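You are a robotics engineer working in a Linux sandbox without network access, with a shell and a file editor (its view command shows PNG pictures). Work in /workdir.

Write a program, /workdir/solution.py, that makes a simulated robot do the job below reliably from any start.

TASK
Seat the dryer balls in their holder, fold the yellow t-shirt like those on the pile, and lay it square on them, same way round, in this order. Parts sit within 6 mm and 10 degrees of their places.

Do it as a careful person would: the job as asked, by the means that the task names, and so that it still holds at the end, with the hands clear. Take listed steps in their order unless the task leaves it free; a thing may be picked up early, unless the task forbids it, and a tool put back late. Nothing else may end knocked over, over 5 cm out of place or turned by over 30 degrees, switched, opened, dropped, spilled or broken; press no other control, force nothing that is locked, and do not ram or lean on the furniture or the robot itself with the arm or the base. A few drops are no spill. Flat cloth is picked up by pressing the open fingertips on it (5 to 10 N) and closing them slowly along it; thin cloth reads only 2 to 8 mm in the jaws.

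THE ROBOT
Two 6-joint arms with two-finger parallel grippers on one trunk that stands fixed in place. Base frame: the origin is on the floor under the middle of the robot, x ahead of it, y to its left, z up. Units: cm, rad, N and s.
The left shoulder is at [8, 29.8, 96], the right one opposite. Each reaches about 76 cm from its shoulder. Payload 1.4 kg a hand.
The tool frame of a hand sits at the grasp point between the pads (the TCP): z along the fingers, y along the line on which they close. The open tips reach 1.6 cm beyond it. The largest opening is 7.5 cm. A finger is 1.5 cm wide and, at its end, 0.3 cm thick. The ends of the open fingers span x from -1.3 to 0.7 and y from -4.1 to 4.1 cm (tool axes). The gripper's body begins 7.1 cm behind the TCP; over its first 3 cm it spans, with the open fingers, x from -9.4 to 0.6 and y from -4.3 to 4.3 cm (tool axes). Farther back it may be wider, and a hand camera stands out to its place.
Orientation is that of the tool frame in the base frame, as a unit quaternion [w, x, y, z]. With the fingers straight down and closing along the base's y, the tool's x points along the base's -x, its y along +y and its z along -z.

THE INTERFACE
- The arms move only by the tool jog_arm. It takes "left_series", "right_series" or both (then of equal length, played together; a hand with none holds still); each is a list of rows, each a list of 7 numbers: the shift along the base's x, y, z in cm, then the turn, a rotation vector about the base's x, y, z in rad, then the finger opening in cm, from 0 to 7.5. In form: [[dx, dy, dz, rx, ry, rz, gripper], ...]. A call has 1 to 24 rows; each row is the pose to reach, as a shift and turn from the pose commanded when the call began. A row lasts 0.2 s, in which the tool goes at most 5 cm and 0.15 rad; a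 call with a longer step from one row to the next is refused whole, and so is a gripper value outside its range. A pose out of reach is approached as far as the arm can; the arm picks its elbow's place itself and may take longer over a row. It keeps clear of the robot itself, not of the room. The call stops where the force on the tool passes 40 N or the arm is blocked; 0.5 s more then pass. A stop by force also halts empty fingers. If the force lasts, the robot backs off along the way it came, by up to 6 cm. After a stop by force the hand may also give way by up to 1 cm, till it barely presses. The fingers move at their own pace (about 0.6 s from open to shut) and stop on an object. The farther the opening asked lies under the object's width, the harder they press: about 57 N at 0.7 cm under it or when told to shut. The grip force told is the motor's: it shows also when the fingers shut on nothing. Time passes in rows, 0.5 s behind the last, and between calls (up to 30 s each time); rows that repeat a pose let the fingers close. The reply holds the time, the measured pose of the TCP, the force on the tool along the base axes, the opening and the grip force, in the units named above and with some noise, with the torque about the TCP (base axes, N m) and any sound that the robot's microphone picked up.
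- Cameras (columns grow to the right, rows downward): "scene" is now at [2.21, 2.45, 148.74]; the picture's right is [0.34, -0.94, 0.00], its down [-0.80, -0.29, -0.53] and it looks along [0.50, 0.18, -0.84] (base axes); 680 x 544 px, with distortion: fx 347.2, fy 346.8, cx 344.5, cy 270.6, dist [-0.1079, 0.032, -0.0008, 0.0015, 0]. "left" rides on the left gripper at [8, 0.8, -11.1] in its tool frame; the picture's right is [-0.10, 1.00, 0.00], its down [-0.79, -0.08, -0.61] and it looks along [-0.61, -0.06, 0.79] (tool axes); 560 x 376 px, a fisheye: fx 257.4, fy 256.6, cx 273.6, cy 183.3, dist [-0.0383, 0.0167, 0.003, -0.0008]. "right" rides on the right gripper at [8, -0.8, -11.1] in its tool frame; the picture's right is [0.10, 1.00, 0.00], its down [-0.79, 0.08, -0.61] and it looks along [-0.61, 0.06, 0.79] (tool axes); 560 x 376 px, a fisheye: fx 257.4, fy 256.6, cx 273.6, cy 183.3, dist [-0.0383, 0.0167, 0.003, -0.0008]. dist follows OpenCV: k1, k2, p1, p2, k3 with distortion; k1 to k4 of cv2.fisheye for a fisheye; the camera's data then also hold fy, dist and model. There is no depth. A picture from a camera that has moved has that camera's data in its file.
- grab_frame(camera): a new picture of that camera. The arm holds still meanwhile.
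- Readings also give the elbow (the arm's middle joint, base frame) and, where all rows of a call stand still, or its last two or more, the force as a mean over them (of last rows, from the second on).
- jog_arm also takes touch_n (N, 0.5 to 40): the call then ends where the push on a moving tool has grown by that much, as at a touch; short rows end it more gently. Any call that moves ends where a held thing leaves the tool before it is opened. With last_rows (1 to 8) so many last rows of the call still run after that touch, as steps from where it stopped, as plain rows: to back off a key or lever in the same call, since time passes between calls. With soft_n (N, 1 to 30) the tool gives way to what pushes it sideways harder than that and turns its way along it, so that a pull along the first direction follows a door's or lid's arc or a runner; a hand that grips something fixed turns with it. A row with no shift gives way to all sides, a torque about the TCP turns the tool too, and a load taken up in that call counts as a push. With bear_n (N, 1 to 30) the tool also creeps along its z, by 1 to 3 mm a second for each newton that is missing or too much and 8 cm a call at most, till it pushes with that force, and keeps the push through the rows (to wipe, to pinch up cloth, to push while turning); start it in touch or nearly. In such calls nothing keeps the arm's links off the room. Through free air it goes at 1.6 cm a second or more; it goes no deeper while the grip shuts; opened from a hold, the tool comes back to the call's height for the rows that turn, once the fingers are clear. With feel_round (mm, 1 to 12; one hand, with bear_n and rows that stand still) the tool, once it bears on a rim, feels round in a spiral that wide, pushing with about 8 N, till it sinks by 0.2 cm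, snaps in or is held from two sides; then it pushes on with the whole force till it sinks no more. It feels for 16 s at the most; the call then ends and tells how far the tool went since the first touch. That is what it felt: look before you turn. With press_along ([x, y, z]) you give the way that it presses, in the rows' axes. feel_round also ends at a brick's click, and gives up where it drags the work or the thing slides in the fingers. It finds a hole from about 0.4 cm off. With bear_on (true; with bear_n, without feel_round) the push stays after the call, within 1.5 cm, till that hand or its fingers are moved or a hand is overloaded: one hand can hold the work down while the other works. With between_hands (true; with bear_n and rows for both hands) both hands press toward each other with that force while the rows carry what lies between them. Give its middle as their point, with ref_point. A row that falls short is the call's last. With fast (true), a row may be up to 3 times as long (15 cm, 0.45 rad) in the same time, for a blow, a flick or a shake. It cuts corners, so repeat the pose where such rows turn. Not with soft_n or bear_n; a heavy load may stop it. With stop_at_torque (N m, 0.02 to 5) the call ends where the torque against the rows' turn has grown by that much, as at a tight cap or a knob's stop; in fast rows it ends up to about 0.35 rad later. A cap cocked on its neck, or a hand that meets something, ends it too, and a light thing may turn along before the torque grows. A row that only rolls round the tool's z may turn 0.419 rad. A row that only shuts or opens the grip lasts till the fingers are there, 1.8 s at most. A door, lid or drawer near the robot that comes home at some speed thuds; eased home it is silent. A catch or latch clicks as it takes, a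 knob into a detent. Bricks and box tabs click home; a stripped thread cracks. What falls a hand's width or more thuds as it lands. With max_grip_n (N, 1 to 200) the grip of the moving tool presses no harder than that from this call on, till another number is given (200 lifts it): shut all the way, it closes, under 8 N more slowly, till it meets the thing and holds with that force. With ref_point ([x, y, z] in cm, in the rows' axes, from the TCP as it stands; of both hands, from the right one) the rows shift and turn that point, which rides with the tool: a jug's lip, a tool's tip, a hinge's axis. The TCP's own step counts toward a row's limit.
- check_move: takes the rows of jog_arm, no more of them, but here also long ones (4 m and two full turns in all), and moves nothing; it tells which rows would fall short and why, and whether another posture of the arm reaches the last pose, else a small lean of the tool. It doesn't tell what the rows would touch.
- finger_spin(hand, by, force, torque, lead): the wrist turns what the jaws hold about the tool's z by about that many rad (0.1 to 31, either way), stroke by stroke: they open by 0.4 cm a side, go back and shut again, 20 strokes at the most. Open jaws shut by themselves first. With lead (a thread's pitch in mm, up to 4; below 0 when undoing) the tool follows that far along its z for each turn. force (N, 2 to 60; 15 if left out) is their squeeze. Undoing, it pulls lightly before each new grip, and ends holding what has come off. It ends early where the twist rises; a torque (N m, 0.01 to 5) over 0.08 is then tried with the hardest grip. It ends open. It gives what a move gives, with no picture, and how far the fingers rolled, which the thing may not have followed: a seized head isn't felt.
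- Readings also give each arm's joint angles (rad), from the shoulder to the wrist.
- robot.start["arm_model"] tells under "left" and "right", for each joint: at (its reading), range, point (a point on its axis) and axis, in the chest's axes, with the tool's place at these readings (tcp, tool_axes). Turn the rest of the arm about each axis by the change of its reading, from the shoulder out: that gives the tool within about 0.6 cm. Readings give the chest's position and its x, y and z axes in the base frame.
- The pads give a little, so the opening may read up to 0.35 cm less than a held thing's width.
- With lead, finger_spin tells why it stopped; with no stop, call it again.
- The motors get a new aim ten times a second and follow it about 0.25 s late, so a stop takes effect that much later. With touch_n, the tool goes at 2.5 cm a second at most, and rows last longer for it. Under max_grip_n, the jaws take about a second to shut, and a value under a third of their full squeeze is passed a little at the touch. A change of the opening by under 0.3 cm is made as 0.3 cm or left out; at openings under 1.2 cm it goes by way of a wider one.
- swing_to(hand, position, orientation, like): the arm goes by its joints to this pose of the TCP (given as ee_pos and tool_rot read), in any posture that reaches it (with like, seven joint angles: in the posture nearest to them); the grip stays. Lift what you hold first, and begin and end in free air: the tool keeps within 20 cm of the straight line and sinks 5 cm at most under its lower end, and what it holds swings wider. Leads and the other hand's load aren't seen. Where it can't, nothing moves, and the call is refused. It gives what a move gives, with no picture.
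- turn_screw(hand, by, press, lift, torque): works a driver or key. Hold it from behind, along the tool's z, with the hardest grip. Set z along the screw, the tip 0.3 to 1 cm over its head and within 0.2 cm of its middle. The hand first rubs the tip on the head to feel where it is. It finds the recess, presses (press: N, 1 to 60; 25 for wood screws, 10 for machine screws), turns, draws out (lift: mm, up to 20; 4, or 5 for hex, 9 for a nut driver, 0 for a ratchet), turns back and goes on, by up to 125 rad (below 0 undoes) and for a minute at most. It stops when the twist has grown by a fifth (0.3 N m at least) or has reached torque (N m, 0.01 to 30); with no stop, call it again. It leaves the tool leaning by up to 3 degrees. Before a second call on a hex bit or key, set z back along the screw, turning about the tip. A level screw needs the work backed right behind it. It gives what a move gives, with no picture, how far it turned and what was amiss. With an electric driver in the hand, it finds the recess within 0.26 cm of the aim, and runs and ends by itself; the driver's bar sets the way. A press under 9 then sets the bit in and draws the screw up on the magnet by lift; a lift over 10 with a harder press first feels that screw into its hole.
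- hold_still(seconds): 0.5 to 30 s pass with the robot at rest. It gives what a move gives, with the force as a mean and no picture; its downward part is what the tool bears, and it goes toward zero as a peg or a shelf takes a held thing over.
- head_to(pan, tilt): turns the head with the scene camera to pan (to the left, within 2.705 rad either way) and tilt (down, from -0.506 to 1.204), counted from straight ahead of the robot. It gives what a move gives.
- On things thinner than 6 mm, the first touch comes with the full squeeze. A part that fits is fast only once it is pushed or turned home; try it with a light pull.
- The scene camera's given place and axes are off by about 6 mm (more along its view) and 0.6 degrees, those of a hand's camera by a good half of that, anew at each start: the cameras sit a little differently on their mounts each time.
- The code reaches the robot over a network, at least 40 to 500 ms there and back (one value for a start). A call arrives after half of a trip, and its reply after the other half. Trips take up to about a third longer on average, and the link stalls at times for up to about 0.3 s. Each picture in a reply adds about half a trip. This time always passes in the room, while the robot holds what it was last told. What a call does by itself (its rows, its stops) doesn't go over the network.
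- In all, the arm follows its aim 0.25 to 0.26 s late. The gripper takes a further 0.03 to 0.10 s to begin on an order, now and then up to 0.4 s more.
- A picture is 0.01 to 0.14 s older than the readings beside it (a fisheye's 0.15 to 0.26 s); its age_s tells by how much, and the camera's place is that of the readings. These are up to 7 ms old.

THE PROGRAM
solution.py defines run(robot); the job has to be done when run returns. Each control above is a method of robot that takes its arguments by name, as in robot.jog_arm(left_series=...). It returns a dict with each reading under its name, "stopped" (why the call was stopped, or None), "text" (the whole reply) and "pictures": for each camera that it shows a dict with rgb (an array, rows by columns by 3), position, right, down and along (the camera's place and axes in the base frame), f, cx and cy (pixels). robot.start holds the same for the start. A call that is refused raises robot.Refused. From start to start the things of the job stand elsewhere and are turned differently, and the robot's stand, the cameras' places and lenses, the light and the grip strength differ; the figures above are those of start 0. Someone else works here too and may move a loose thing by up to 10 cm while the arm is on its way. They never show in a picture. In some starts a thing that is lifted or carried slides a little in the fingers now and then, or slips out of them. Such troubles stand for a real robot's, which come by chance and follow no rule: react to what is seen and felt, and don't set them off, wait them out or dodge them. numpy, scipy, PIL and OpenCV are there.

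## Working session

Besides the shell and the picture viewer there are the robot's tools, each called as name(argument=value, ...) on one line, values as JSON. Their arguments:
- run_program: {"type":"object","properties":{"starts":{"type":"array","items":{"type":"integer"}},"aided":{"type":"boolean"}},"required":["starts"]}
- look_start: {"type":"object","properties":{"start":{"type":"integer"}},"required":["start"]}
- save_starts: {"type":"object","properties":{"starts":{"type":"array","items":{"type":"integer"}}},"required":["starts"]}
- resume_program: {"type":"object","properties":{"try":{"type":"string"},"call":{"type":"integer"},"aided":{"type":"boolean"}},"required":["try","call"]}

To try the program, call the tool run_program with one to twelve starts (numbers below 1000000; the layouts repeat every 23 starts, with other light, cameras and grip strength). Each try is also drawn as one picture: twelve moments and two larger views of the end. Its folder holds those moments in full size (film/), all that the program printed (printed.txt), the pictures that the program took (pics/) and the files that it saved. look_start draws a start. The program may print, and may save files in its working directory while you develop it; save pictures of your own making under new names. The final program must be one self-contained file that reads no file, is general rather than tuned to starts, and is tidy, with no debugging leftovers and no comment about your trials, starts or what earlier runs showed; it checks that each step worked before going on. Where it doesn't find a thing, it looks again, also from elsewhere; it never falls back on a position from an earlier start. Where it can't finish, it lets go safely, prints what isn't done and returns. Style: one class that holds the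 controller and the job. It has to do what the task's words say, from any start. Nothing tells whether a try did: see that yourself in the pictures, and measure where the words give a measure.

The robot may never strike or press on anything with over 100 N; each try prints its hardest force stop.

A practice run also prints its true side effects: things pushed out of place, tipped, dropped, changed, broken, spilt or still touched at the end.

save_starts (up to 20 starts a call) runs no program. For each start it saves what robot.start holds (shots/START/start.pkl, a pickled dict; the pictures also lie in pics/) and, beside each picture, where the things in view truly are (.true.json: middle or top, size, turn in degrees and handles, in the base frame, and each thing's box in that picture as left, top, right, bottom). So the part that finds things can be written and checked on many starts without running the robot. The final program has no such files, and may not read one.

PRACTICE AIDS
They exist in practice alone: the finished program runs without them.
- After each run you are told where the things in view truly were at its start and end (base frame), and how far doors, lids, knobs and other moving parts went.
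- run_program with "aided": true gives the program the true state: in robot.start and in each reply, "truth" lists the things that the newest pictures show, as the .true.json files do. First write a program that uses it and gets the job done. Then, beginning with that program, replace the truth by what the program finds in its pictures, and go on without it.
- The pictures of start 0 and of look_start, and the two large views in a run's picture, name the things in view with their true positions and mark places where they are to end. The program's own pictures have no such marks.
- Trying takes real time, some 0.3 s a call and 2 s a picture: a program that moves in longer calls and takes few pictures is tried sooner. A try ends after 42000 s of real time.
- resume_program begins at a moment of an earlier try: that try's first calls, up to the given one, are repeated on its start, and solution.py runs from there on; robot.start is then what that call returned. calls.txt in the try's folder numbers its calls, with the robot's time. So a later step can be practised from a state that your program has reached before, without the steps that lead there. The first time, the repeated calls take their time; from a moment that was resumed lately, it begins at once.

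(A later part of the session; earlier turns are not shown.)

```bash
cd /workdir; cat src/c_see.py
```

```text
    # ------------------------------------------------------------------ seeing

    def look(self):
        """A new picture from the scene camera."""
        reply = self.robot.grab_frame(camera='scene')
        self.scene = develop(reply['pictures']['scene'])
        self.things = reply.get('truth') or []  #DBG
        if time.time() - self.t0 > 5200: raise RuntimeError('time')  #DBG

    def look_from(self, hand):
        """A new picture from a hand's camera, with the gripper and the lens's rim blanked out."""
        picture = self.robot.grab_frame(camera=hand)['pictures'][hand]
        rot, half = self.rot(hand), self.opening(hand) / 2
        tcp = self.tip(hand) - rot.apply(TIP)
        hidden = cv2.dilate((picture['rgb'].max(2) < 8).astype(np.uint8), np.ones((9, 9)))
        hidden[250:] = 1
        for side in (1, -1):
            finger = [(x, side * (half + y), 2.0) for x in (-1, 0.6) for y in (-0.45, 0.7)]
            finger += [(x, side * (half + y), -5) for x in (-3, 0.8) for y in (-0.4, 3.4)]
            corners = project(picture, tcp + rot.apply(finger)).astype(np.int32)
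            cv2.fillConvexPoly(hidden, cv2.convexHull(corners), 1)
        return develop(picture, hidden > 0)

    def search(self, finder, what):
        """What finder makes of the scene; where it finds nothing, the head turns and looks again."""
        found = finder()
        for pan in (0.0, -0.45, 0.45):
            if found is not None:
                break
            self.park(*HANDS)
            self.now = self.robot.head_to(pan=pan, tilt=HEAD_TILT)
            self.look()
            found = finder()
            self.now = self.robot.head_to(pan=0.0, tilt=HEAD_TILT)
        if found is None:
            raise RuntimeError(f'I cannot find {what}')
        return found

    def search_beside(self, hand, finder, what):
        """Searches for a thing that the hand may hide. It moves aside only then: a wall may be near."""
        found = finder()
        if hand not in self.wide and (found is None or SIDE[hand] * found.centre[1] > 38):
            self.wide.add(hand)
            self.park(hand)
            self.look()
            found = None
        return found or self.search(finder, what)

    def find_table(self):
        """The x of the table's front edge."""
        colour, xy = from_above(self.scene, 'colour', (12, -25), (55, 25), TABLE, 0.2)
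        light = np.median(np.nan_to_num(colour[..., 2], nan=-2), axis=1)
        rise = (light[6:] - light[:-6]) * (light[6:] > -0.3)
        return xy[rise.argmax() + 3, 0, 0] if rise.max() > 0.3 else None

    def patches(self, layer, z, gap):
        """The patches of one colour on the table, each as its points, the largest first."""
        values, xy = from_above(self.scene, layer, (self.edge - 1, -95),
                                (self.edge + TABLE_DEPTH, 85), z, 0.25)
        mask = ndimage.binary_opening(values > 0.5)
        labels, count = ndimage.label(ndimage.binary_dilation(mask, iterations=gap))
        return sorted((xy[mask & (labels == k + 1)] for k in range(count)), key=len, reverse=True)

    @staticmethod
    def fit_pose(score, centre, yaw, span, turn):
        """The centre and yaw near the given ones that score best, found from coarse to fine."""
        for half, step, swing in ((span, 0.4, turn), (0.4, 0.1, turn / 5)):
            centres = centre + grid(half, step)
            yaws = yaw + np.linspace(-swing, swing, 9)
            scores = np.array([score(centres, y) for y in yaws])
            i, j = np.unravel_index(scores.argmax(), scores.shape)
            centre, yaw = centres[j], yaws[i]
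        return SimpleNamespace(centre=centre, yaw=yaw, score=scores.max())

    @staticmethod
    def contrast(picture, layer, centres, yaw, points, normals, z, width=0.3):
        """For each centre, how much more of the layer lies inside each edge point than outside."""
        sides = []
        for offset in (-width, width):
            xy = centres[:, None] + placed(points + offset * normals, 0, yaw)
            sides.append(sample(picture, layer, level(xy, z)))
        return sides[0] - sides[1]

    def fit_holder(self, picture, centre, yaw, span, turn):
        """The holder's pose, by its outline and the rims of its empty cups."""
        long, wide = HOLDER_HALF
        edge = [((a, s * wide), (0, s)) for s in (1, -1) for a in np.linspace(-9.3, 9.3, 14)]
        edge += [((s * long, b), (s, 0)) for s in (1, -1) for b in np.linspace(-3, 3, 8)]
        points, normals = np.array(edge, float).transpose(1, 0, 2)
        sight = picture['position'][:2] - placed(points, centre, yaw)
        z = np.where((placed(normals, 0, yaw) * sight).sum(1) > 0, TABLE, HOLDER_TOP)
        spokes = np.array([toward(a) for a in range(0, 360, 24)] * 3)
        rims = spokes * CUP_RADIUS + np.repeat(CUPS, 15, axis=0)

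        def score(centres, angle):
            outline = self.contrast(picture, 'wood', centres, angle, points, normals, z)
            cups = self.contrast(picture, 'colour', centres, angle, rims, spokes, HOLDER_TOP)
            shade = np.clip(-cups[..., 2], -0.1, 0.4) * (abs(cups[..., 0]) < 0.12)
            return (np.nansum(outline, 1) + np.nansum(shade, 1)) / len(points)

        return self.fit_pose(score, centre, yaw, span, turn)

    def find_holder(self):
        fits = []
        for points in self.patches('wood', HOLDER_TOP, 5):
            if 40 < len(points) / 16 < 260:
                axis = np.linalg.eigh(np.cov(points.T))[1][:, 1]
                fits.append(self.fit_holder(self.scene, points.mean(0), heading(axis), 3.2, 10))
        best = max(fits, key=lambda fit: fit.score, default=None)
        if best is None or best.score < 0.3:
            return None
        best.cups = placed(CUPS, best.centre, best.yaw)
        wood = sample(self.scene, 'wood', level(best.cups[:, None] + grid(1, 0.5), SEATED_Z))
        best.empty = [k for k in range(len(CUPS)) if wood[k].mean() > 0.5]
        return best

    def holder_in_view(self, picture):
        """The holder as the left hand's camera sees it, or None if it is not where it stood."""
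        centre = self.holder.centre + self.shift_of('left')
        best = max((self.fit_holder(picture, start, self.holder.yaw, 3.2, 8)
                    for start in placed(CUPS, centre, self.holder.yaw)),
                   key=lambda fit: fit.score - 0.03 * norm(fit.centre - centre))
        note('  holder seen', best.centre - centre, best.yaw - self.holder.yaw, best.score)  #DBG
        return best if best.score > 0.2 and norm(best.centre - centre) < 3.2 else None

    def find_pile(self):
        """The pose of the pile's top shirt; its yaw points to the collar."""
        patches = self.patches('red', PILE_TOP - 1.1, 3)
        if not patches or len(patches[0]) / 16 < 200:
            return None
        corners = np.array(FOLDED_OUTLINE + [(a, -b) for a, b in FOLDED_OUTLINE[-2::-1]], float)
        points, normals = [], []
        for a, b in zip(corners, corners[1:]):
            count = int(np.ceil(norm(b - a)))
            points += [a + (b - a) * (k + 0.5) / count for k in range(count)]
            normals += [-perp(unit(b - a))] * count
        points, normals = np.array(points), np.array(normals)
        spokes = np.array([toward(a) for a in range(120, 241, 15)])

        def score(centres, angle):
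            outline = self.contrast(self.scene, 'red', centres, angle, points, normals, PILE_TOP - 1.1, 0.4)
            neck = self.contrast(self.scene, 'colour', centres, angle, vec(8, 0) + 4.2 * spokes, spokes,
                                 PILE_TOP - 1.1, 0.7)
            shade = np.clip(-neck[..., 0] - neck[..., 2], -0.12, 0.12)
            return np.nansum(outline, 1) / len(points) + 1.5 * np.nansum(shade, 1) / len(spokes)

        best = max((self.fit_pose(score, patches[0].mean(0), yaw, 1.6, 15) for yaw in range(0, 360, 30)),
                   key=lambda fit: fit.score)
        best.yaw = wrap(best.yaw)
        return best if best.score > 0.5 else None

    @staticmethod
    def roundness(picture, centres, band=0.14, full=0.3):
        """For each centre, how well a grey ball there explains the picture (0 to 1)."""
        sight = unit(centres - picture['position'])
        first = unit(np.cross(sight, [0, 1, 0]))
        angles = np.linspace(0, 2 * np.pi, 20, endpoint=False)[:, None]
        ring = first[:, None] * np.cos(angles) + np.cross(sight, first)[:, None] * np.sin(angles)
        core, inner, outer = (sample(picture, 'colour', centres[:, None] + ring * k * BALL_RADIUS)
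                              for k in (0.55, 1 - band, 1 + band))
        step = np.minimum(norm(outer - inner) / full, 1) - 0.3 * np.minimum(norm(inner - core) / 0.6, 1)
        grey = (norm(inner[..., :2]) < 0.17) & (core[..., 2] > -1.6) & (inner[..., 2] < 0)
        return np.where(np.isnan(step), 0.25, step * grey).mean(1)

    def find_loose_balls(self):
        """The middles of the balls that lie on the table, at most one for each empty cup."""
        colour, xy = from_above(self.scene, 'colour', (self.edge, -85),
                                (self.edge + TABLE_DEPTH, 85), BALL_Z, 0.4)
        shade = colour[..., 2]
        spots = xy[(norm(colour[..., :2]) < 0.15) & (shade < -0.15) & (shade > -1.2)]
        spots = spots[norm(spots[:, None] - self.holder.cups).min(1) > 3]
        scores = self.roundness(self.scene, level(spots, BALL_Z))
        balls = []
        self.ball_scores = []  #DBG
        while len(balls) < len(self.holder.empty) and scores.max(initial=0) > (0.76 if balls else 0.55):
            near = level(spots[scores.argmax()] + grid(0.4, 0.1), BALL_Z)
            fine = self.roundness(self.scene, near)
            weight = np.maximum(fine - fine.max() + 0.05, 0)
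            balls.append(weight @ near / weight.sum())
            self.ball_scores.append(round(float(scores.max()), 2))  #DBG
            scores[norm(spots - balls[-1][:2]) < 4] = 0
        self.ball_rest = scores.max(initial=0)  #DBG
        return balls or None

    def ball_in_view(self, picture, place):
        """The middle of a ball near the place, by its direction and apparent size; or None."""
        spots = place + level(grid(3.6, 0.3), 0)
        scores = self.roundness(picture, spots)
        if scores.max() < 0.5:
            note('  no ball', scores.max())  #DBG
            return None
        rays = spots[scores.argmax()] + level(grid(0.6, 0.1), 0) - picture['position']
        centres = (picture['position'] + rays * np.linspace(0.9, 1.1, 17)[:, None, None]).reshape(-1, 3)
        best = centres[self.roundness(picture, centres, 0.04, 0.6).argmax()]
        note('  ball seen', spots[scores.argmax()] - place, scores.max(), 'fine', best - place)  #DBG
        return best

    def find_shirt(self, z=TABLE + 0.4):
        """The yellow shirt as it appears on the level z: points, outline, area and depth map."""
        step, low = 0.2, vec(self.edge - 8, -90)
        values, xy = from_above(self.scene, 'yellow', low, (self.edge + TABLE_DEPTH + 4, 60), z, step)
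        mask = cv2.morphologyEx((values > 0.5).astype(np.uint8), cv2.MORPH_OPEN, np.ones((3, 3)))
        contours = cv2.findContours(mask, cv2.RETR_EXTERNAL, cv2.CHAIN_APPROX_NONE)[0]
        contour = max(contours, key=cv2.contourArea, default=None)
        if contour is None or cv2.contourArea(contour) * step ** 2 < 100:
            return None
        mask = cv2.drawContours(mask * 0, [contour], -1, 1, -1) > 0
        depth = (ndimage.distance_transform_edt(mask) - ndimage.distance_transform_edt(~mask)) * step
        return SimpleNamespace(points=xy[mask], outline=low + contour[:, 0, ::-1] * step, z=z, low=low,
                               step=step, xy=xy, depth=depth, area=mask.sum() * step ** 2)

    def look_at_shirt(self, z=TABLE + 0.4):
        self.look()
        self.shirt = self.search(lambda: self.find_shirt(z), 'the yellow t-shirt')
        note('LOOK', self.now['t'], round(time.time() - self.t0), 'area', round(self.shirt.area), [(t['centre'], t['own_corners'], t['neck']) for t in self.things if 'yellow' in t['name']])  #DBG

    def depth_in_shirt(self, points):
        """How far inside the shirt's outline the points lie (below zero: outside)."""
        cells = np.moveaxis((points - self.shirt.low) / self.shirt.step, -1, 0)
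        return ndimage.map_coordinates(self.shirt.depth, cells, order=1, mode='nearest')

    def seen_shift(self, hand):
        """How far from its place in the scene picture a touching hand's camera sees the shirt's edge."""
        picture, tip, guess = self.look_from(hand), self.tip(hand), self.shift_of(hand)
        yellow, xy = from_above(picture, 'yellow', tip[:2] - 6.5, tip[:2] + 6.5, tip[2], 0.1)
        lit = sample(picture, 'colour', level(xy, tip[2]))[..., 2] > -1.3
        cloth = ndimage.binary_opening(yellow > 0.5)
        bare = ndimage.binary_opening((yellow < 0.5) & lit, iterations=2)
        edge = xy[cloth & ndimage.binary_dilation(bare, iterations=2) & (norm(xy - tip[:2]) < 6.5)]
        if len(edge) < 40:
            note('  shift', hand, 'no edge')  #DBG
            return None
        offsets = grid(3, 0.1)
        misfit = abs(self.depth_in_shirt(edge[::len(edge) // 60 + 1] - guess - offsets[:, None]) - 0.2)
        cost = np.minimum(misfit, 0.8).mean(1) + 0.025 * (offsets ** 2).sum(1)
        note('  shift', hand, guess, '+', offsets[cost.argmin()], 'n', len(edge), 'cost', cost.min())  #DBG
        return guess + offsets[cost.argmin()] if cost.min() < 0.45 else None

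    def shirt_edge(self, frame):
        """Points round the shirt's outline in the frame, and the outward normal at each."""
        outline = ndimage.gaussian_filter1d(self.in_frame(frame, self.shirt.outline), 3, axis=0, mode='wrap')
        along = unit(np.roll(outline, -3, 0) - np.roll(outline, 3, 0))
        normals = along[:, ::-1] * (1, -1)
        return outline[::5], normals[::5] * np.sign((normals * outline).sum())

    def inside(self, point, depth):
        """The nearest point that lies that deep inside the shirt's outline."""
        deep = self.shirt.xy[self.shirt.depth > min(depth, self.shirt.depth.max() / 2)]
        return deep[norm(deep - point).argmin()]

    @staticmethod
    def outermost(points, direction, band=0.4):
        """The middle of those points that reach farthest in the direction."""
        extent = points @ unit(direction)
        return points[extent > extent.max() - band].mean(0)

    def heap_ends(self):
        """The heap's two protruding ends: a pointed one (sleeve) and a blunt one (collar)."""
        centre = self.shirt.points.mean(0)
        rays = self.shirt.outline - centre
        angles = np.round(heading(rays.T)).astype(int) % 360
        radius = np.zeros(360)
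        np.maximum.at(radius, angles, norm(rays))
        radius = ndimage.maximum_filter1d(radius, 3, mode='wrap')
        pointed, blunt = (ndimage.gaussian_filter1d(radius, s, mode='wrap') for s in (3, 7))
        blunt -= 0.5 * ndimage.gaussian_filter1d(radius, 25, mode='wrap')
        collar, gap = max(itertools.product(range(360), range(110, 150)),
                          key=lambda c: blunt[c[0]] + pointed[c[0] - c[1]])
        return [centre + toward(a) * radius[a] for a in (collar - gap, collar)]

    def axis_frame(self):
        """Axes of a shirt that lies straight: a runs from the middle of the hem to that of the collar."""
        frame = SimpleNamespace(origin=self.shirt.points.mean(0), yaw=180.0)
        for _ in range(2):
            outline = self.in_frame(frame, self.shirt.outline)
            sides = [(outline[side * outline[:, 1] > 2], side) for side in (1, -1)]
            hem = np.mean([self.outermost(half, vec(-1, 0.7 * side), 0.3) for half, side in sides], 0)
            neck = np.mean([self.outermost(half, vec(1, 0.2 * side), 0.3) for half, side in sides], 0)
            frame.origin, frame.yaw = placed(hem, frame.origin, frame.yaw), frame.yaw + heading(neck - hem)
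        a, b = self.in_frame(frame, self.shirt.points).T
        frame.origin = placed((self.hem_line(a, b), 0), frame.origin, frame.yaw)
        frame.length = a.max() - 0.2 - self.hem_line(a, b)
        note('  axis', frame.origin, frame.yaw, 'L', frame.length, [(a, round(float(self.side_edge(frame, 'left', a - 1, a + 1)), 1), round(float(self.side_edge(frame, 'right', a - 1, a + 1)), 1)) for a in (2, 8, 14, 20, 26, 31)])  #DBG
        return frame

    @staticmethod
    def hem_line(a, b):
        """Where the middle of the hem lies among points of the shirt."""
        middle = a[abs(b) < 4]
        return np.percentile(middle, 0.5) - 0.15 if len(middle) else 0.0

    def shirt_frame(self, yaw=180.0):
        """Axes of the shirt: a runs from the middle of the hem to the collar, b across it."""
        points, best = self.shirt.points, None
        for angle in yaw + np.arange(-30, 31.0):
            a, b = points @ toward(angle), points @ perp(toward(angle))
            hem = np.percentile(a, 0.5) - 0.15
            body = b[a < hem + 16]
            low, high = np.percentile(body, [0.7, 99.3]) + vec(-0.15, 0.15)
            fill = len(body) * self.shirt.step ** 2 / (16 * (high - low))
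            if best is None or fill > best.fill:
                best = SimpleNamespace(origin=placed((hem, (low + high) / 2), 0, angle), yaw=angle,
                                       width=high - low, length=a.max() - 0.2 - hem, fill=fill)
        note('  frame', best.origin, best.yaw, 'W', best.width, 'L', best.length, 'fill', best.fill)  #DBG
        return best

    @staticmethod
    def in_frame(frame, points):
        return placed(points - frame.origin, 0, -frame.yaw)

    def yellow_in(self, frame):
        """Looks, and returns a and b of all that is yellow, though an arm may cut the shirt in parts."""
        self.look()
        yellow, xy = from_above(self.scene, 'yellow', frame.origin - (45, 32), frame.origin + (10, 32),
                                TABLE + 0.6, 0.2)
        return self.in_frame(frame, xy[ndimage.binary_opening(yellow > 0.5)]).T

    def fold_line(self, frame, hand):
        """How far the edge on the hand's side is from the middle, halfway along the shirt."""
        a, b = self.yellow_in(frame)
        stations = self.hem_line(a, b) + np.arange(1.5, 25)
        reach = np.array([(-SIDE[hand] * b[abs(a - s) < 0.5]).max(initial=0) for s in stations])
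        beside = placed(np.c_[stations, -SIDE[hand] * (reach + 1)], frame.origin, frame.yaw)
        clear = (sample(self.scene, 'colour', level(beside, TABLE))[:, 2] > -0.55) & (reach > 4.5)
        clear[5:] &= np.diff(reach[4:]) > -1.2
        count = np.argmin(np.r_[clear, False]) - 1
        note('  line', hand, count, 'hem', stations[0] - 1.5, reach[::2])  #DBG
        return vec(reach[:6].mean(), reach[count - 4:count].mean()) if count > 7 else None

    def fit_on_pile(self, shape):
        """Looks, and returns the pose of a folded shirt with that outline on the pile."""
        def score(centres, yaw):
            return np.nanmean(self.contrast(self.scene, 'yellow', centres, yaw, *shape, PILE_TOP + 1.2, 0.7), 1)

        self.look()
        return self.fit_pose(score, self.pile.centre, self.pile.yaw, 6, 24)

    def packet_frame(self, yaw):
        """The smallest rectangle round the folded shirt, its yaw near the given one."""
        outline = self.shirt.outline
        yaw = min(yaw + np.arange(-35, 36.0), key=lambda y: np.ptp(placed(outline, 0, -y), axis=0).prod())
        local = placed(outline, 0, -yaw)
        length, width = np.ptp(local, axis=0)
        centre = placed((local.min(0) + local.max(0)) / 2, 0, yaw)
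        note('  packet', centre, yaw, 'L', length, 'W', width, 'fill', self.shirt.area / length / width)  #DBG
        return SimpleNamespace(origin=centre, yaw=yaw, length=length, width=width)
```

```bash
cd /workdir; cat src/d_job.py | head -420
```

```text
    # ------------------------------------------------------------------ the dryer balls

    def survey(self):
        """Finds the table, the holder and the pile."""
        self.park(*HANDS)
        self.look()
        self.edge = self.edge or self.search(self.find_table, 'the table')
        self.holder = self.search_beside('left', self.find_holder, 'the ball holder')
        self.pile = self.search_beside('right', self.find_pile, 'the pile')
        block = placed(grid(1, 0.125) * HOLDER_HALF, self.holder.centre, self.holder.yaw)
        stack = placed(grid(1, 0.25) * (9.5, 8.8), self.pile.centre, self.pile.yaw)
        self.obstacles = np.r_[level(block, SEATED_Z + BALL_RADIUS), level(stack, PILE_TOP)]
        note('SURVEY', self.now['t'], round(time.time() - self.t0), 'edge', self.edge, 'holder', self.holder.centre, self.holder.yaw, self.holder.score, 'pile', self.pile.centre, self.pile.yaw, self.pile.score)  #DBG

    def seat_balls(self):
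        """Fills the holder's cups, looking at the table anew before each ball."""
        for _ in range(14):
            self.survey()
            if not self.holder.empty:
                return
            if self.holds_ball('left') or self.fetch_ball():
                self.seat_ball(max(self.holder.empty, key=lambda k: distance('left', self.holder.cups[k])))
        raise RuntimeError('the balls do not stay in their holder')

    def fetch_ball(self):
        """Takes a loose ball in the left hand, or brings it nearer with the right one."""
        balls = self.search(self.find_loose_balls, 'a loose dryer ball')
        ball = min(balls, key=lambda b: distance('left', b))
        shirt = self.find_shirt(TABLE + 1)
        clutter = np.concatenate([self.obstacles[:, :2], *([] if shirt is None else [shirt.points[::20]]),
                                  *(b[:2] + grid(2, 2) for b in balls if b is not ball)])
        note('BALL', ball, 'of', len(balls), 'cups', self.holder.empty, self.ball_scores, self.ball_rest)  #DBG
        if distance('left', ball) < 56:
            return self.take_ball('left', ball, clutter)
        if self.take_ball('right', ball, clutter):
            spots = vec(self.edge + 22, 0) + grid(14, 2)
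            room = norm(spots[:, None] - clutter).min(1)
            cost = np.maximum(distance('left', spots), distance('right', spots)) + 5 * np.maximum(0, 8 - room)
            place = at(spots[cost.argmin()] + self.shift_of('right'), BALL_Z + 0.1)
            rot = self.grip_rot('right', place, azimuth('right', place))
            self.move({'right': self.travel('right', at(place, 86), rot)})
            self.set_ball_down('right', place, rot)
        return False

    @staticmethod
    def grip_rot(hand, place, yaw):
        rot = within_reach(hand, place - UP, orient(yaw))
        if rot is None:
            raise RuntimeError('a ball or its place is out of reach')
        return rot

    def holds_ball(self, hand):
        return self.aim[hand][2] == BALL_GRIP and self.opening(hand) > BALL_GRIP + 0.2

    def take_ball(self, hand, ball, clutter):
        """Grips the ball, with the fingers clear of the clutter round it, and lifts it."""
        def crowding(yaw):
            fingers = ball[:2] + np.outer([4.1, -4.1], perp(toward(yaw)))
            return 30 * max(0, 2.5 - norm(fingers[:, None] - clutter).min())

        facing = azimuth(hand, ball)
        yaw = min(facing + np.arange(-90, 91, 15), key=lambda y: crowding(y) + 0.2 * abs(y - facing))
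        place = ball + at(self.shift_of(hand), 0)
        rot = self.grip_rot(hand, place, yaw)
        self.move({hand: self.travel(hand, place + 11 * UP, rot, 7.5) + [self.pose(hand, place + 5 * UP, rot)]})
        seen = self.ball_in_view(self.look_from(hand), place)
        if seen is None:
            return False
        if norm(seen - place) < 3:
            self.learn_shift(hand, (seen - ball)[:2])
        tip = seen + rot.apply(BALL_TO_TIP)
        if not self.move({hand: [self.pose(hand, tip + 4 * UP, rot), self.pose(hand, tip, rot, None, 1.5)]}):
            return False
        note('  at ball', hand, self.tip(hand), 'want', tip, 'yaw', yaw - facing, 'tilt', tilt_of(rot), self.now[hand + '_contact_force'])  #DBG
        self.move({hand: [(tip, None, None)] + [(tip + 0.1 * k * UP, None, BALL_GRIP) for k in (1, 0, 1, 0)]
                   + [self.pose(hand, at(tip, 86), rot)]})
        note('  holding', self.opening(hand), self.now[hand + '_grip_force'])  #DBG
        return self.holds_ball(hand)

    def seat_ball(self, index):
        """Takes the ball over a cup, looks from the hand where the holder is, and sets the ball in."""
        cup = self.holder.cups[index] + self.shift_of('left')
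        facing = azimuth('left', cup)
        askew = (self.holder.yaw - facing + 90) % 180 - 90
        rot = self.grip_rot('left', at(cup, BALL_Z), facing + askew - np.clip(askew, -35, 35))
        self.move({'left': self.travel('left', at(cup, 86), rot) + [self.pose('left', at(cup, 81), rot)]})
        seen = self.holder_in_view(self.look_from('left')) if self.holds_ball('left') else None
        if seen is not None:
            self.set_ball_down('left', at(placed(CUPS[index], seen.centre, seen.yaw), SEATED_Z + 0.4), rot)

    def set_ball_down(self, hand, centre, rot):
        tip = centre + rot.apply(BALL_TO_TIP)
        self.move({hand: [self.pose(hand, tip + 3.5 * UP, rot), self.pose(hand, tip, rot, None, 1.2)]}, free=False)
        note('  down', self.tip(hand), 'want', tip, 'tilt', tilt_of(rot), self.now[hand + '_contact_force'], self.opening(hand))  #DBG
        self.move({hand: [(tip + 0.1 * k * UP, None, 6.5) for k in (1, 0, 1)]
                   + [self.pose(hand, at(tip, 86), rot, None, 3)]})

    # ------------------------------------------------------------------ spreading the shirt

    def choose_lane(self):
        """Where the shirt is to lie, collar toward the robot: the y of its middle, the x of its hem."""
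        x, y = self.obstacles[:, :2].T

        def cost(place):
            lane, hem = place
            gap = (abs(y - lane) - np.interp(hem - x, [-8, -2, 16.5, 20], [0, 17, 17, 23])).min()
            reach = np.hypot(hem - 9, 26 + abs(lane))
            return (4 * max(0, 1.0 - gap) + 0.3 * max(0, 5 - gap) + 0.04 * lane ** 2 + 6 * max(0, reach - 71.5)
                    + 2 * max(0, self.edge + 41 - hem) + max(0, 66 - hem) + 0.2 * hem)

        self.lane, self.hem = min(itertools.product(np.arange(-20, 16.0), np.arange(62, 76.0)), key=cost)
        self.front = max(self.edge + 3.5, 28)
        note('LANE', self.lane, 'gap', (abs(y - self.lane) - np.interp(self.hem - x, [-8, -2, 16.5, 20], [0, 17, 17, 23])).min(), 'hem', self.hem, 'edge', self.edge, 'reach', np.hypot(self.hem - 9, 26 + abs(self.lane)))  #DBG

    def turn_heap(self):
        """Slides the heap into the lane, its sleeve to the left and its collar to the right."""
        goal = vec(self.front + 12, self.lane)
        for _ in range(3):
            centre = self.shirt.points.mean(0)
            turn = (235 - heading(self.heap_ends()[1] - centre) + 90) % 360 - 90
            note('HEAP', centre, 'turn', turn, 'goal', goal)  #DBG
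            if abs(turn) < 25 and norm(centre - goal) < 7:
                return
            hand = min(HANDS, key=lambda h: max(distance(h, centre), distance(h, goal)))
            ends = [at(point + self.shift_of(hand), TABLE + 2.4) for point in (centre, goal)]
            turn = np.clip(1.15 * turn, -190, 190)
            yaw = (azimuth(hand, ends[0]) + azimuth(hand, ends[1]) - turn) / 2
            tilt = max(tilt_of(self.grip_rot(hand, end, y)) for end, y in zip(ends, (yaw, yaw + turn)))
            path = []
            for slid, turned in ((0, 0), (0.3, 0.1), (0.55, 0.35), (0.8, 0.65), (1, 1)):
                tip = ends[0] + slid * (ends[1] - ends[0])
                path.append(self.pose(hand, tip, leaning(tilt, azimuth(hand, tip)) * orient(yaw + turned * turn)))
            self.move({hand: self.travel(hand, ends[0] + 9 * UP, path[0][1], 7.5) + [(*path[0], 2.5)]})
            self.move({hand: path[1:] + [self.pose(hand, ends[1] + 9 * UP, path[-1][1])]})
            self.park(hand)
            self.look_at_shirt(TABLE + 1)

    def lay_out(self, spots, half, profile, yaws, width=3.5):
        """Lifts the shirt by two spots and lays it down along a profile of (x, z) in the lane.

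        Returns the hands' poses if they still hold it at the end.
        """
        routes = {}
        for hand, spot in zip(HANDS, spots):
            y = self.lane + SIDE[hand] * half
            routes[hand] = [at(spot, TABLE), at(spot, TABLE + 10)] + [vec(x, y, z) for x, z in profile]
        note('LAY', spots, half)  #DBG
        poses = self.grasp(routes, dict(zip(HANDS, yaws)), width=width, span=60)
        if poses and not self.draw(poses, 0, None, 4.6):
            self.release(HANDS)
            return None
        return poses

    def shake_out_heap(self):
        """Lifts the heap by its sleeve and collar, so that it falls open."""
        self.look_at_shirt(TABLE + 1)
        self.turn_heap()
        sleeve, collar = self.heap_ends()
        spots = [self.inside(sleeve, 1.2), collar + 2 * unit(self.shirt.points.mean(0) - collar)]
        near = self.front
        far = min(near + 34, 67)
        profile = [(far - 7, 112), (far, 106), (0.44 * near + 0.56 * far, 86), (near, TABLE + 1.5)]
        poses = self.lay_out(spots, 9.5, profile, (30, 120), width=4)
        if poses:
            self.release(HANDS, (-2, 2))
        return bool(poses)

    def hang_by_sleeves(self, first):
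        """Lifts the shirt by both sleeves and lays it down with the hem away from the robot."""
        outline = self.shirt.outline
        if first:
            beside = outline[norm(outline - self.outermost(outline, vec(-1.2, -1))) < 24]
            ends = [self.outermost(outline, vec(-1.2, 1)), self.outermost(beside, vec(0.3, -1))]
        else:
            ends = [self.outermost(outline, vec(-0.3, side)) for side in (1, -1)]
        near = max(self.edge - 0.5, 26)
        far = min(near + 29, 67)
        profile = [(far - 7, 107), (far, 102), (near + 16, 85), (near, TABLE + 1.3)]
        poses = self.lay_out([self.inside(end, 1.0) for end in ends], 19.5, profile, (-45, 45))
        if poses:
            self.release(HANDS, (0, 2.5))
        return bool(poses)

    def hang_by_hem(self):
        """Lifts the shirt by the corners of its hem, draws it out flat and turns these corners in."""
        frame = self.shirt_frame()
        outline = self.shirt.outline[self.in_frame(frame, self.shirt.outline)[:, 0] < 9]
        spots = [self.inside(self.outermost(outline, toward(frame.yaw + 180 + 45 * side), 0.2), 1.1)
                 for side in (1, -1)]
        near = max(self.hem - 44, 20)
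        profile = [(near + 2, 114), (near, 104 if near < self.edge - 2 else 110),
                   (self.hem - 30, 96), (self.hem - 14, 84), (self.hem - 1, TABLE + 1.3)]
        half = min(norm(spots[0] - spots[1]) / 2 + 0.2, SHIRT_WIDTH / 2 - 0.7)
        poses = self.lay_out(spots, half, profile, (-75, 75))
        if poses:
            self.release(HANDS, (1, 2))
        return bool(poses)

    def spread_shirt(self):
        """Brings the shirt from its heap to lying flat in the lane."""
        last = None
        for _ in range(10):
            self.look_at_shirt()
            if self.shirt.area < 0.4 * SHIRT_AREA:
                last = 'heap' if self.shake_out_heap() else None
            elif last == 'sleeves':
                last = 'hem' if self.hang_by_hem() else last
            elif last == 'hem' and self.shirt.area > 0.8 * SHIRT_AREA and self.axis_frame().length > SHIRT_LENGTH - 2.5:
                return
            else:
                last = 'sleeves' if self.hang_by_sleeves(first=last == 'heap') else last
        raise RuntimeError('the t-shirt does not come to lie flat')

    # ------------------------------------------------------------------ folding the shirt

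    def side_edge(self, frame, hand, low, high):
        """How far the shirt reaches toward the hand's side between two distances from the hem."""
        a, b = self.in_frame(frame, self.shirt.points).T
        return (-SIDE[hand] * b[(a > low) & (a < high)]).max(initial=0)

    def fold_side(self, frame, hand):
        """Draws the sleeve over the back and steers it till that side's fold lies straight and true."""
        mirror = vec(1, -SIDE[hand])
        outline = self.in_frame(frame, self.shirt.outline) * mirror
        free = norm(self.shirt.outline[:, None] - self.obstacles[:, :2]).min(1) > 2.2
        cuff = self.outermost(outline[free & (outline[:, 0] > 16)], vec(0, 1), 0.9)
        spot = self.inside(placed(cuff * mirror, frame.origin, frame.yaw), 0.9)
        a, b = self.in_frame(frame, spot) * mirror
        end = min(18 - b, 2.5)
        middle, radius = (b + end) / 2, (b - end) / 2
        route = [(a + pull, middle + radius * toward(t)[0], 0.8 + 0.9 * radius * toward(t)[1])
                 for t, pull in zip((35, 80, 130), PULL)] + [(a + PULL[3], end, 4), (a + PULL[3], end, 2)]
        route = [at(spot, TABLE)] + [at(placed(point[:2] * mirror, frame.origin, frame.yaw), TABLE + point[2])
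                                     for point in np.array(route)]
        lean = next((t for t in (42, 35, 28, 21) if trunk_gap(route[-1] - (4, 0, 0), orient(0, t)) > 1.3), 14)
        turns = [leaning(share * lean, 0) for share in (0, 0.15, 0.5, 0.8, 1, 1)]
        note('SLEEVE', hand, a, b, 'lean', lean)  #DBG
        self.press_on(OTHER[hand], placed(vec(6, -3.5) * mirror, frame.origin, frame.yaw), 4.5)
        poses = self.grasp({hand: route}, {hand: frame.yaw - 180}, turns, span=15)
        if poses is None:
            return self.park(*HANDS)
        self.draw(poses, 0, 2, 3.2); self.look(); poses = {hand: poses[hand][2:]}  #DBG
        held, moved = self.draw(poses, 0, -1, 3.2), np.zeros(2)
        for _ in range(4):
            line = self.fold_line(frame, hand) if held else None
            if line is None or line.max() < FOLD_LINE + 0.5:
                break
            at_hem, halfway = np.maximum(line - FOLD_LINE, 0)
            moved += np.clip((0.55 * at_hem, 0.3 * at_hem - 1.2 * halfway), (0, -1.5), (1.5, 0))
            held = self.draw(poses, -2, -1, 1.2, placed(moved * mirror, 0, frame.yaw))
        if held:
            self.draw(poses, -1, None, 1.2, placed(moved * mirror, 0, frame.yaw))
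        note('  moved', moved)  #DBG
        self.let_up([hand], (0, -1.7))
        return self.park(*HANDS)

    def fold_sides(self):
        """Folds both sides in, so that a straight strip is left."""
        for hand in HANDS:
            for attempt in range(4):
                frame = self.axis_frame()
                if self.side_edge(frame, hand, 18, 32) < FOLD_LINE + 4:
                    break
                if attempt == 3:
                    raise RuntimeError('a sleeve of the t-shirt does not fold in')
                self.fold_side(frame, hand)
                self.look_at_shirt()

    def shoulder_spots(self, frame):
        """Where to pinch the strip on either side of its collar, as a and b."""
        a, b = self.in_frame(frame, self.shirt.points).T
        return {hand: vec(a[abs(b + 6.1 * SIDE[hand]) < 0.5].max(initial=0) - 1.0, -6.1 * SIDE[hand]) for hand in HANDS}

    def push_strip(self, frame, way):
        """Presses on the strip and slides it that far away from the table's edge."""
        middle = placed((frame.length / 2, 0), frame.origin, frame.yaw)
        hand = min(HANDS, key=lambda h: distance(h, middle))
        start = at(middle + self.shift_of(hand), TABLE)
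        end = start + vec(way, 0, 0)
        rot = self.grip_rot(hand, end, 0)
        note('PUSH', hand, start, way, tilt_of(rot))  #DBG
        self.move({hand: self.travel(hand, start + 8 * UP, rot, 7.5) + [(start + 3.5 * UP, rot, None, 3)]})
        self.touch_down({hand: start + 0.5 * UP})
        depth = self.tip(hand)[2] - TABLE - 0.8 * np.interp(distance(hand, start), *PRESS_DEPTH)
        self.move({hand: [(start + depth * UP, None, None, 0.7), (end + depth * UP, None, None, 1),
                          (end + 3 * UP, None, None, 1.5), self.pose(hand, end + 8 * UP, rot)]})
        self.park(hand)

    def take_shoulders(self, routes, yaw):
        """Pinches the strip with one upright hand after the other, each leaning out to make room."""
        poses = {}
        for hand, route in routes.items():
            inward = yaw + 90 * SIDE[hand]
            turns = [Rot.identity()] + [leaning(28, inward)] * (len(route) - 1)
            for _ in range(2):
                held = self.grasp({hand: route}, {hand: wrap(inward)}, turns, width=3.2, span=0)
                if held:
                    break
            else:
                self.release(poses)
                return None
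            if not poses:
                self.draw({hand: [(at(self.tip(hand), TABLE + 3), orient(inward, 48))]}, 0, None, 2)
            poses.update(held)
        return poses

    def fold_in_half(self, frame):
        """Lifts the strip by its shoulders, draws it nearer, and lays them over on the hem."""
        grips = self.shoulder_spots(frame)
        nearest = placed(list(grips.values()), frame.origin, frame.yaw)[:, 0].min()
        if nearest < self.edge + 2.2:
            return self.push_strip(frame, self.edge + 3.7 - nearest)
        pull = max(0, min(frame.origin[0] - 57, nearest - 23, frame.origin[0] - self.edge - 23))
        routes = {}
        for hand, (start, b) in grips.items():
            end, taut = pull + frame.length - start - OVERLAP, b + 0.6 * np.sign(b)
            centre, radius = (start + pull + end) / 2, (start + pull - end) / 2
            route = [(start, b, 0), (start + min(pull, 1.5) - 0.5, taut, 4), (start + pull - 2.2, taut, 8)]
            route += [(centre + radius * toward(t)[0], taut, 0.8 + 0.85 * radius * toward(t)[1])
                      for t in (60, 90, 120, 150)] + [(end, taut, 2.6)]
            routes[hand] = [at(placed(point[:2], frame.origin, frame.yaw), TABLE + point[2]) for point in route]
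        note('HALF', frame.length, 'pull', pull, grips)  #DBG
        poses = self.take_shoulders(routes, frame.yaw)
        if poses is None:
            return None
        if self.draw(poses, 0, 2, 3.5):
            a, b = self.yellow_in(frame)
            hem = self.hem_line(a, b)
            corners = np.percentile(b[a < hem + 4], (1, 99))
            note('  hem', hem - pull, corners)  #DBG
            offset = np.clip((hem - pull, corners.mean()), -3, 3)
            self.draw(poses, 2, None, 3.5, placed(offset, 0, frame.yaw))
            self.look()  #DBG
        return self.release(HANDS, (2, 0))

    def fold_shirt(self):
        self.choose_lane()
        self.spread_shirt()
        self.fold_sides()
        for _ in range(4):
            self.fold_in_half(self.axis_frame())
            self.look_at_shirt(TABLE + 0.8)
            if self.packet_frame(0).length < 26:
                return
        raise RuntimeError('the t-shirt does not fold in half')

    # ------------------------------------------------------------------ the pile

    def carry_to_pile(self, packet):
        """Lifts the folded shirt by the middle of its fold and lays it on the pile, collar first."""
        pile, hand = self.pile, 'right'
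        a, b = self.in_frame(packet, self.shirt.points).T
        grip = a[abs(b) < 1].min() + 1.1
        lifting = [(grip, 0), (grip + 1.5, 8), (grip + 6, 17), (grip + 9, 27)]
        laying = [(grip + 20, 23), (grip + 19, 20), (grip + 15, 16.5), (grip + 8, 11), (grip + 3.5, 5),
                  (grip + 1.3, 2.6), (grip + 0.9, 1.6)]
        route = [at(placed((a, 0), packet.origin, packet.yaw), TABLE + z) for a, z in lifting]
        route += [at(placed((a, 0), pile.centre, pile.yaw), PILE_TOP + z) for a, z in laying]
        turns = [Rot.identity()] * len(lifting) + [about_z(pile.yaw - packet.yaw)] * len(laying)
        across = min(-90, 90, key=lambda turn: max(abs(packet.yaw + turn - azimuth(hand, route[0])),
                                                   abs(pile.yaw + turn - azimuth(hand, route[-1]))))
        shape = self.shirt_edge(packet)
        note('CARRY', route[0], route[-1], 'turn', pile.yaw - packet.yaw, across)  #DBG
        poses = self.grasp({hand: route}, {hand: packet.yaw + across}, turns, width=4, span=45)
        if poses is None:
            return False
        for k in (-7, -6, -4, -3):  #DBG
            self.draw(poses, 0, k, 3); self.look(); poses = {'right': poses['right'][k:]}  #DBG
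        held, moved = self.draw(poses, 0, -1, 3), np.zeros(2)
        for _ in range(4):
            if not held:
                break
            seen = self.fit_on_pile(shape)
            short, aside = placed(seen.centre - pile.centre, 0, -pile.yaw)
            swing = 11 * np.radians(wrap(seen.yaw - pile.yaw)) - 0.5 * aside
            note('  watch', short, aside, wrap(seen.yaw - pile.yaw), seen.score, 'swing', swing)  #DBG
            if short < 0.5 and abs(swing) < 0.5:
                break
            moved += placed((-np.clip(short, 0, 2.5), np.clip(swing, -2, 2)), 0, pile.yaw)
            held = self.draw(poses, -2, -1, 1.5, moved)
        held = held and self.draw(poses, -1, None, 1.5, moved)
        self.release([hand])
        return held

    def stack_shirt(self):
        for _ in range(3):
            self.survey()
            self.shirt = self.search(lambda: self.find_shirt(TABLE + 1.2), 'the folded t-shirt')
            if self.carry_to_pile(self.packet_frame(0)):
                break
        self.park(*HANDS)
        self.look_at_shirt(PILE_TOP + 1.2)
        packet = self.packet_frame(self.pile.yaw)
        note('RESULT', placed(packet.origin - self.pile.centre, 0, -self.pile.yaw), packet.yaw - self.pile.yaw, packet.length, packet.width)  #DBG

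    # ------------------------------------------------------------------ the whole job

    def let_go(self):
        """Sets down what the hands still hold and takes them away."""
        for hand in HANDS:
            if self.holds_ball(hand):
                place = vec(self.edge + 8, 15 * SIDE[hand], BALL_Z + 0.1)
                rot = orient(azimuth(hand, place))
                self.move({hand: self.travel(hand, at(place, 86), rot)})
                self.set_ball_down(hand, place, rot)
        self.move({hand: [(None, None, 6.5)] * 3 for hand in HANDS})
        self.park(*HANDS)

    def run(self):
        steps = [('seat the dryer balls', self.seat_balls), ('fold the t-shirt', self.fold_shirt),
                 ('lay it on the pile', self.stack_shirt)]
        self.now = self.robot.head_to(pan=0.0, tilt=HEAD_TILT)
        steps = trial(self, steps)  #DBG
        for done, (_, step) in enumerate(steps):
            try:
                step()
            except (RuntimeError, self.robot.Refused) as trouble:
                self.let_go()
                print(f'Not done: {", ".join(name for name, _ in steps[done:])}; {trouble}.')
```

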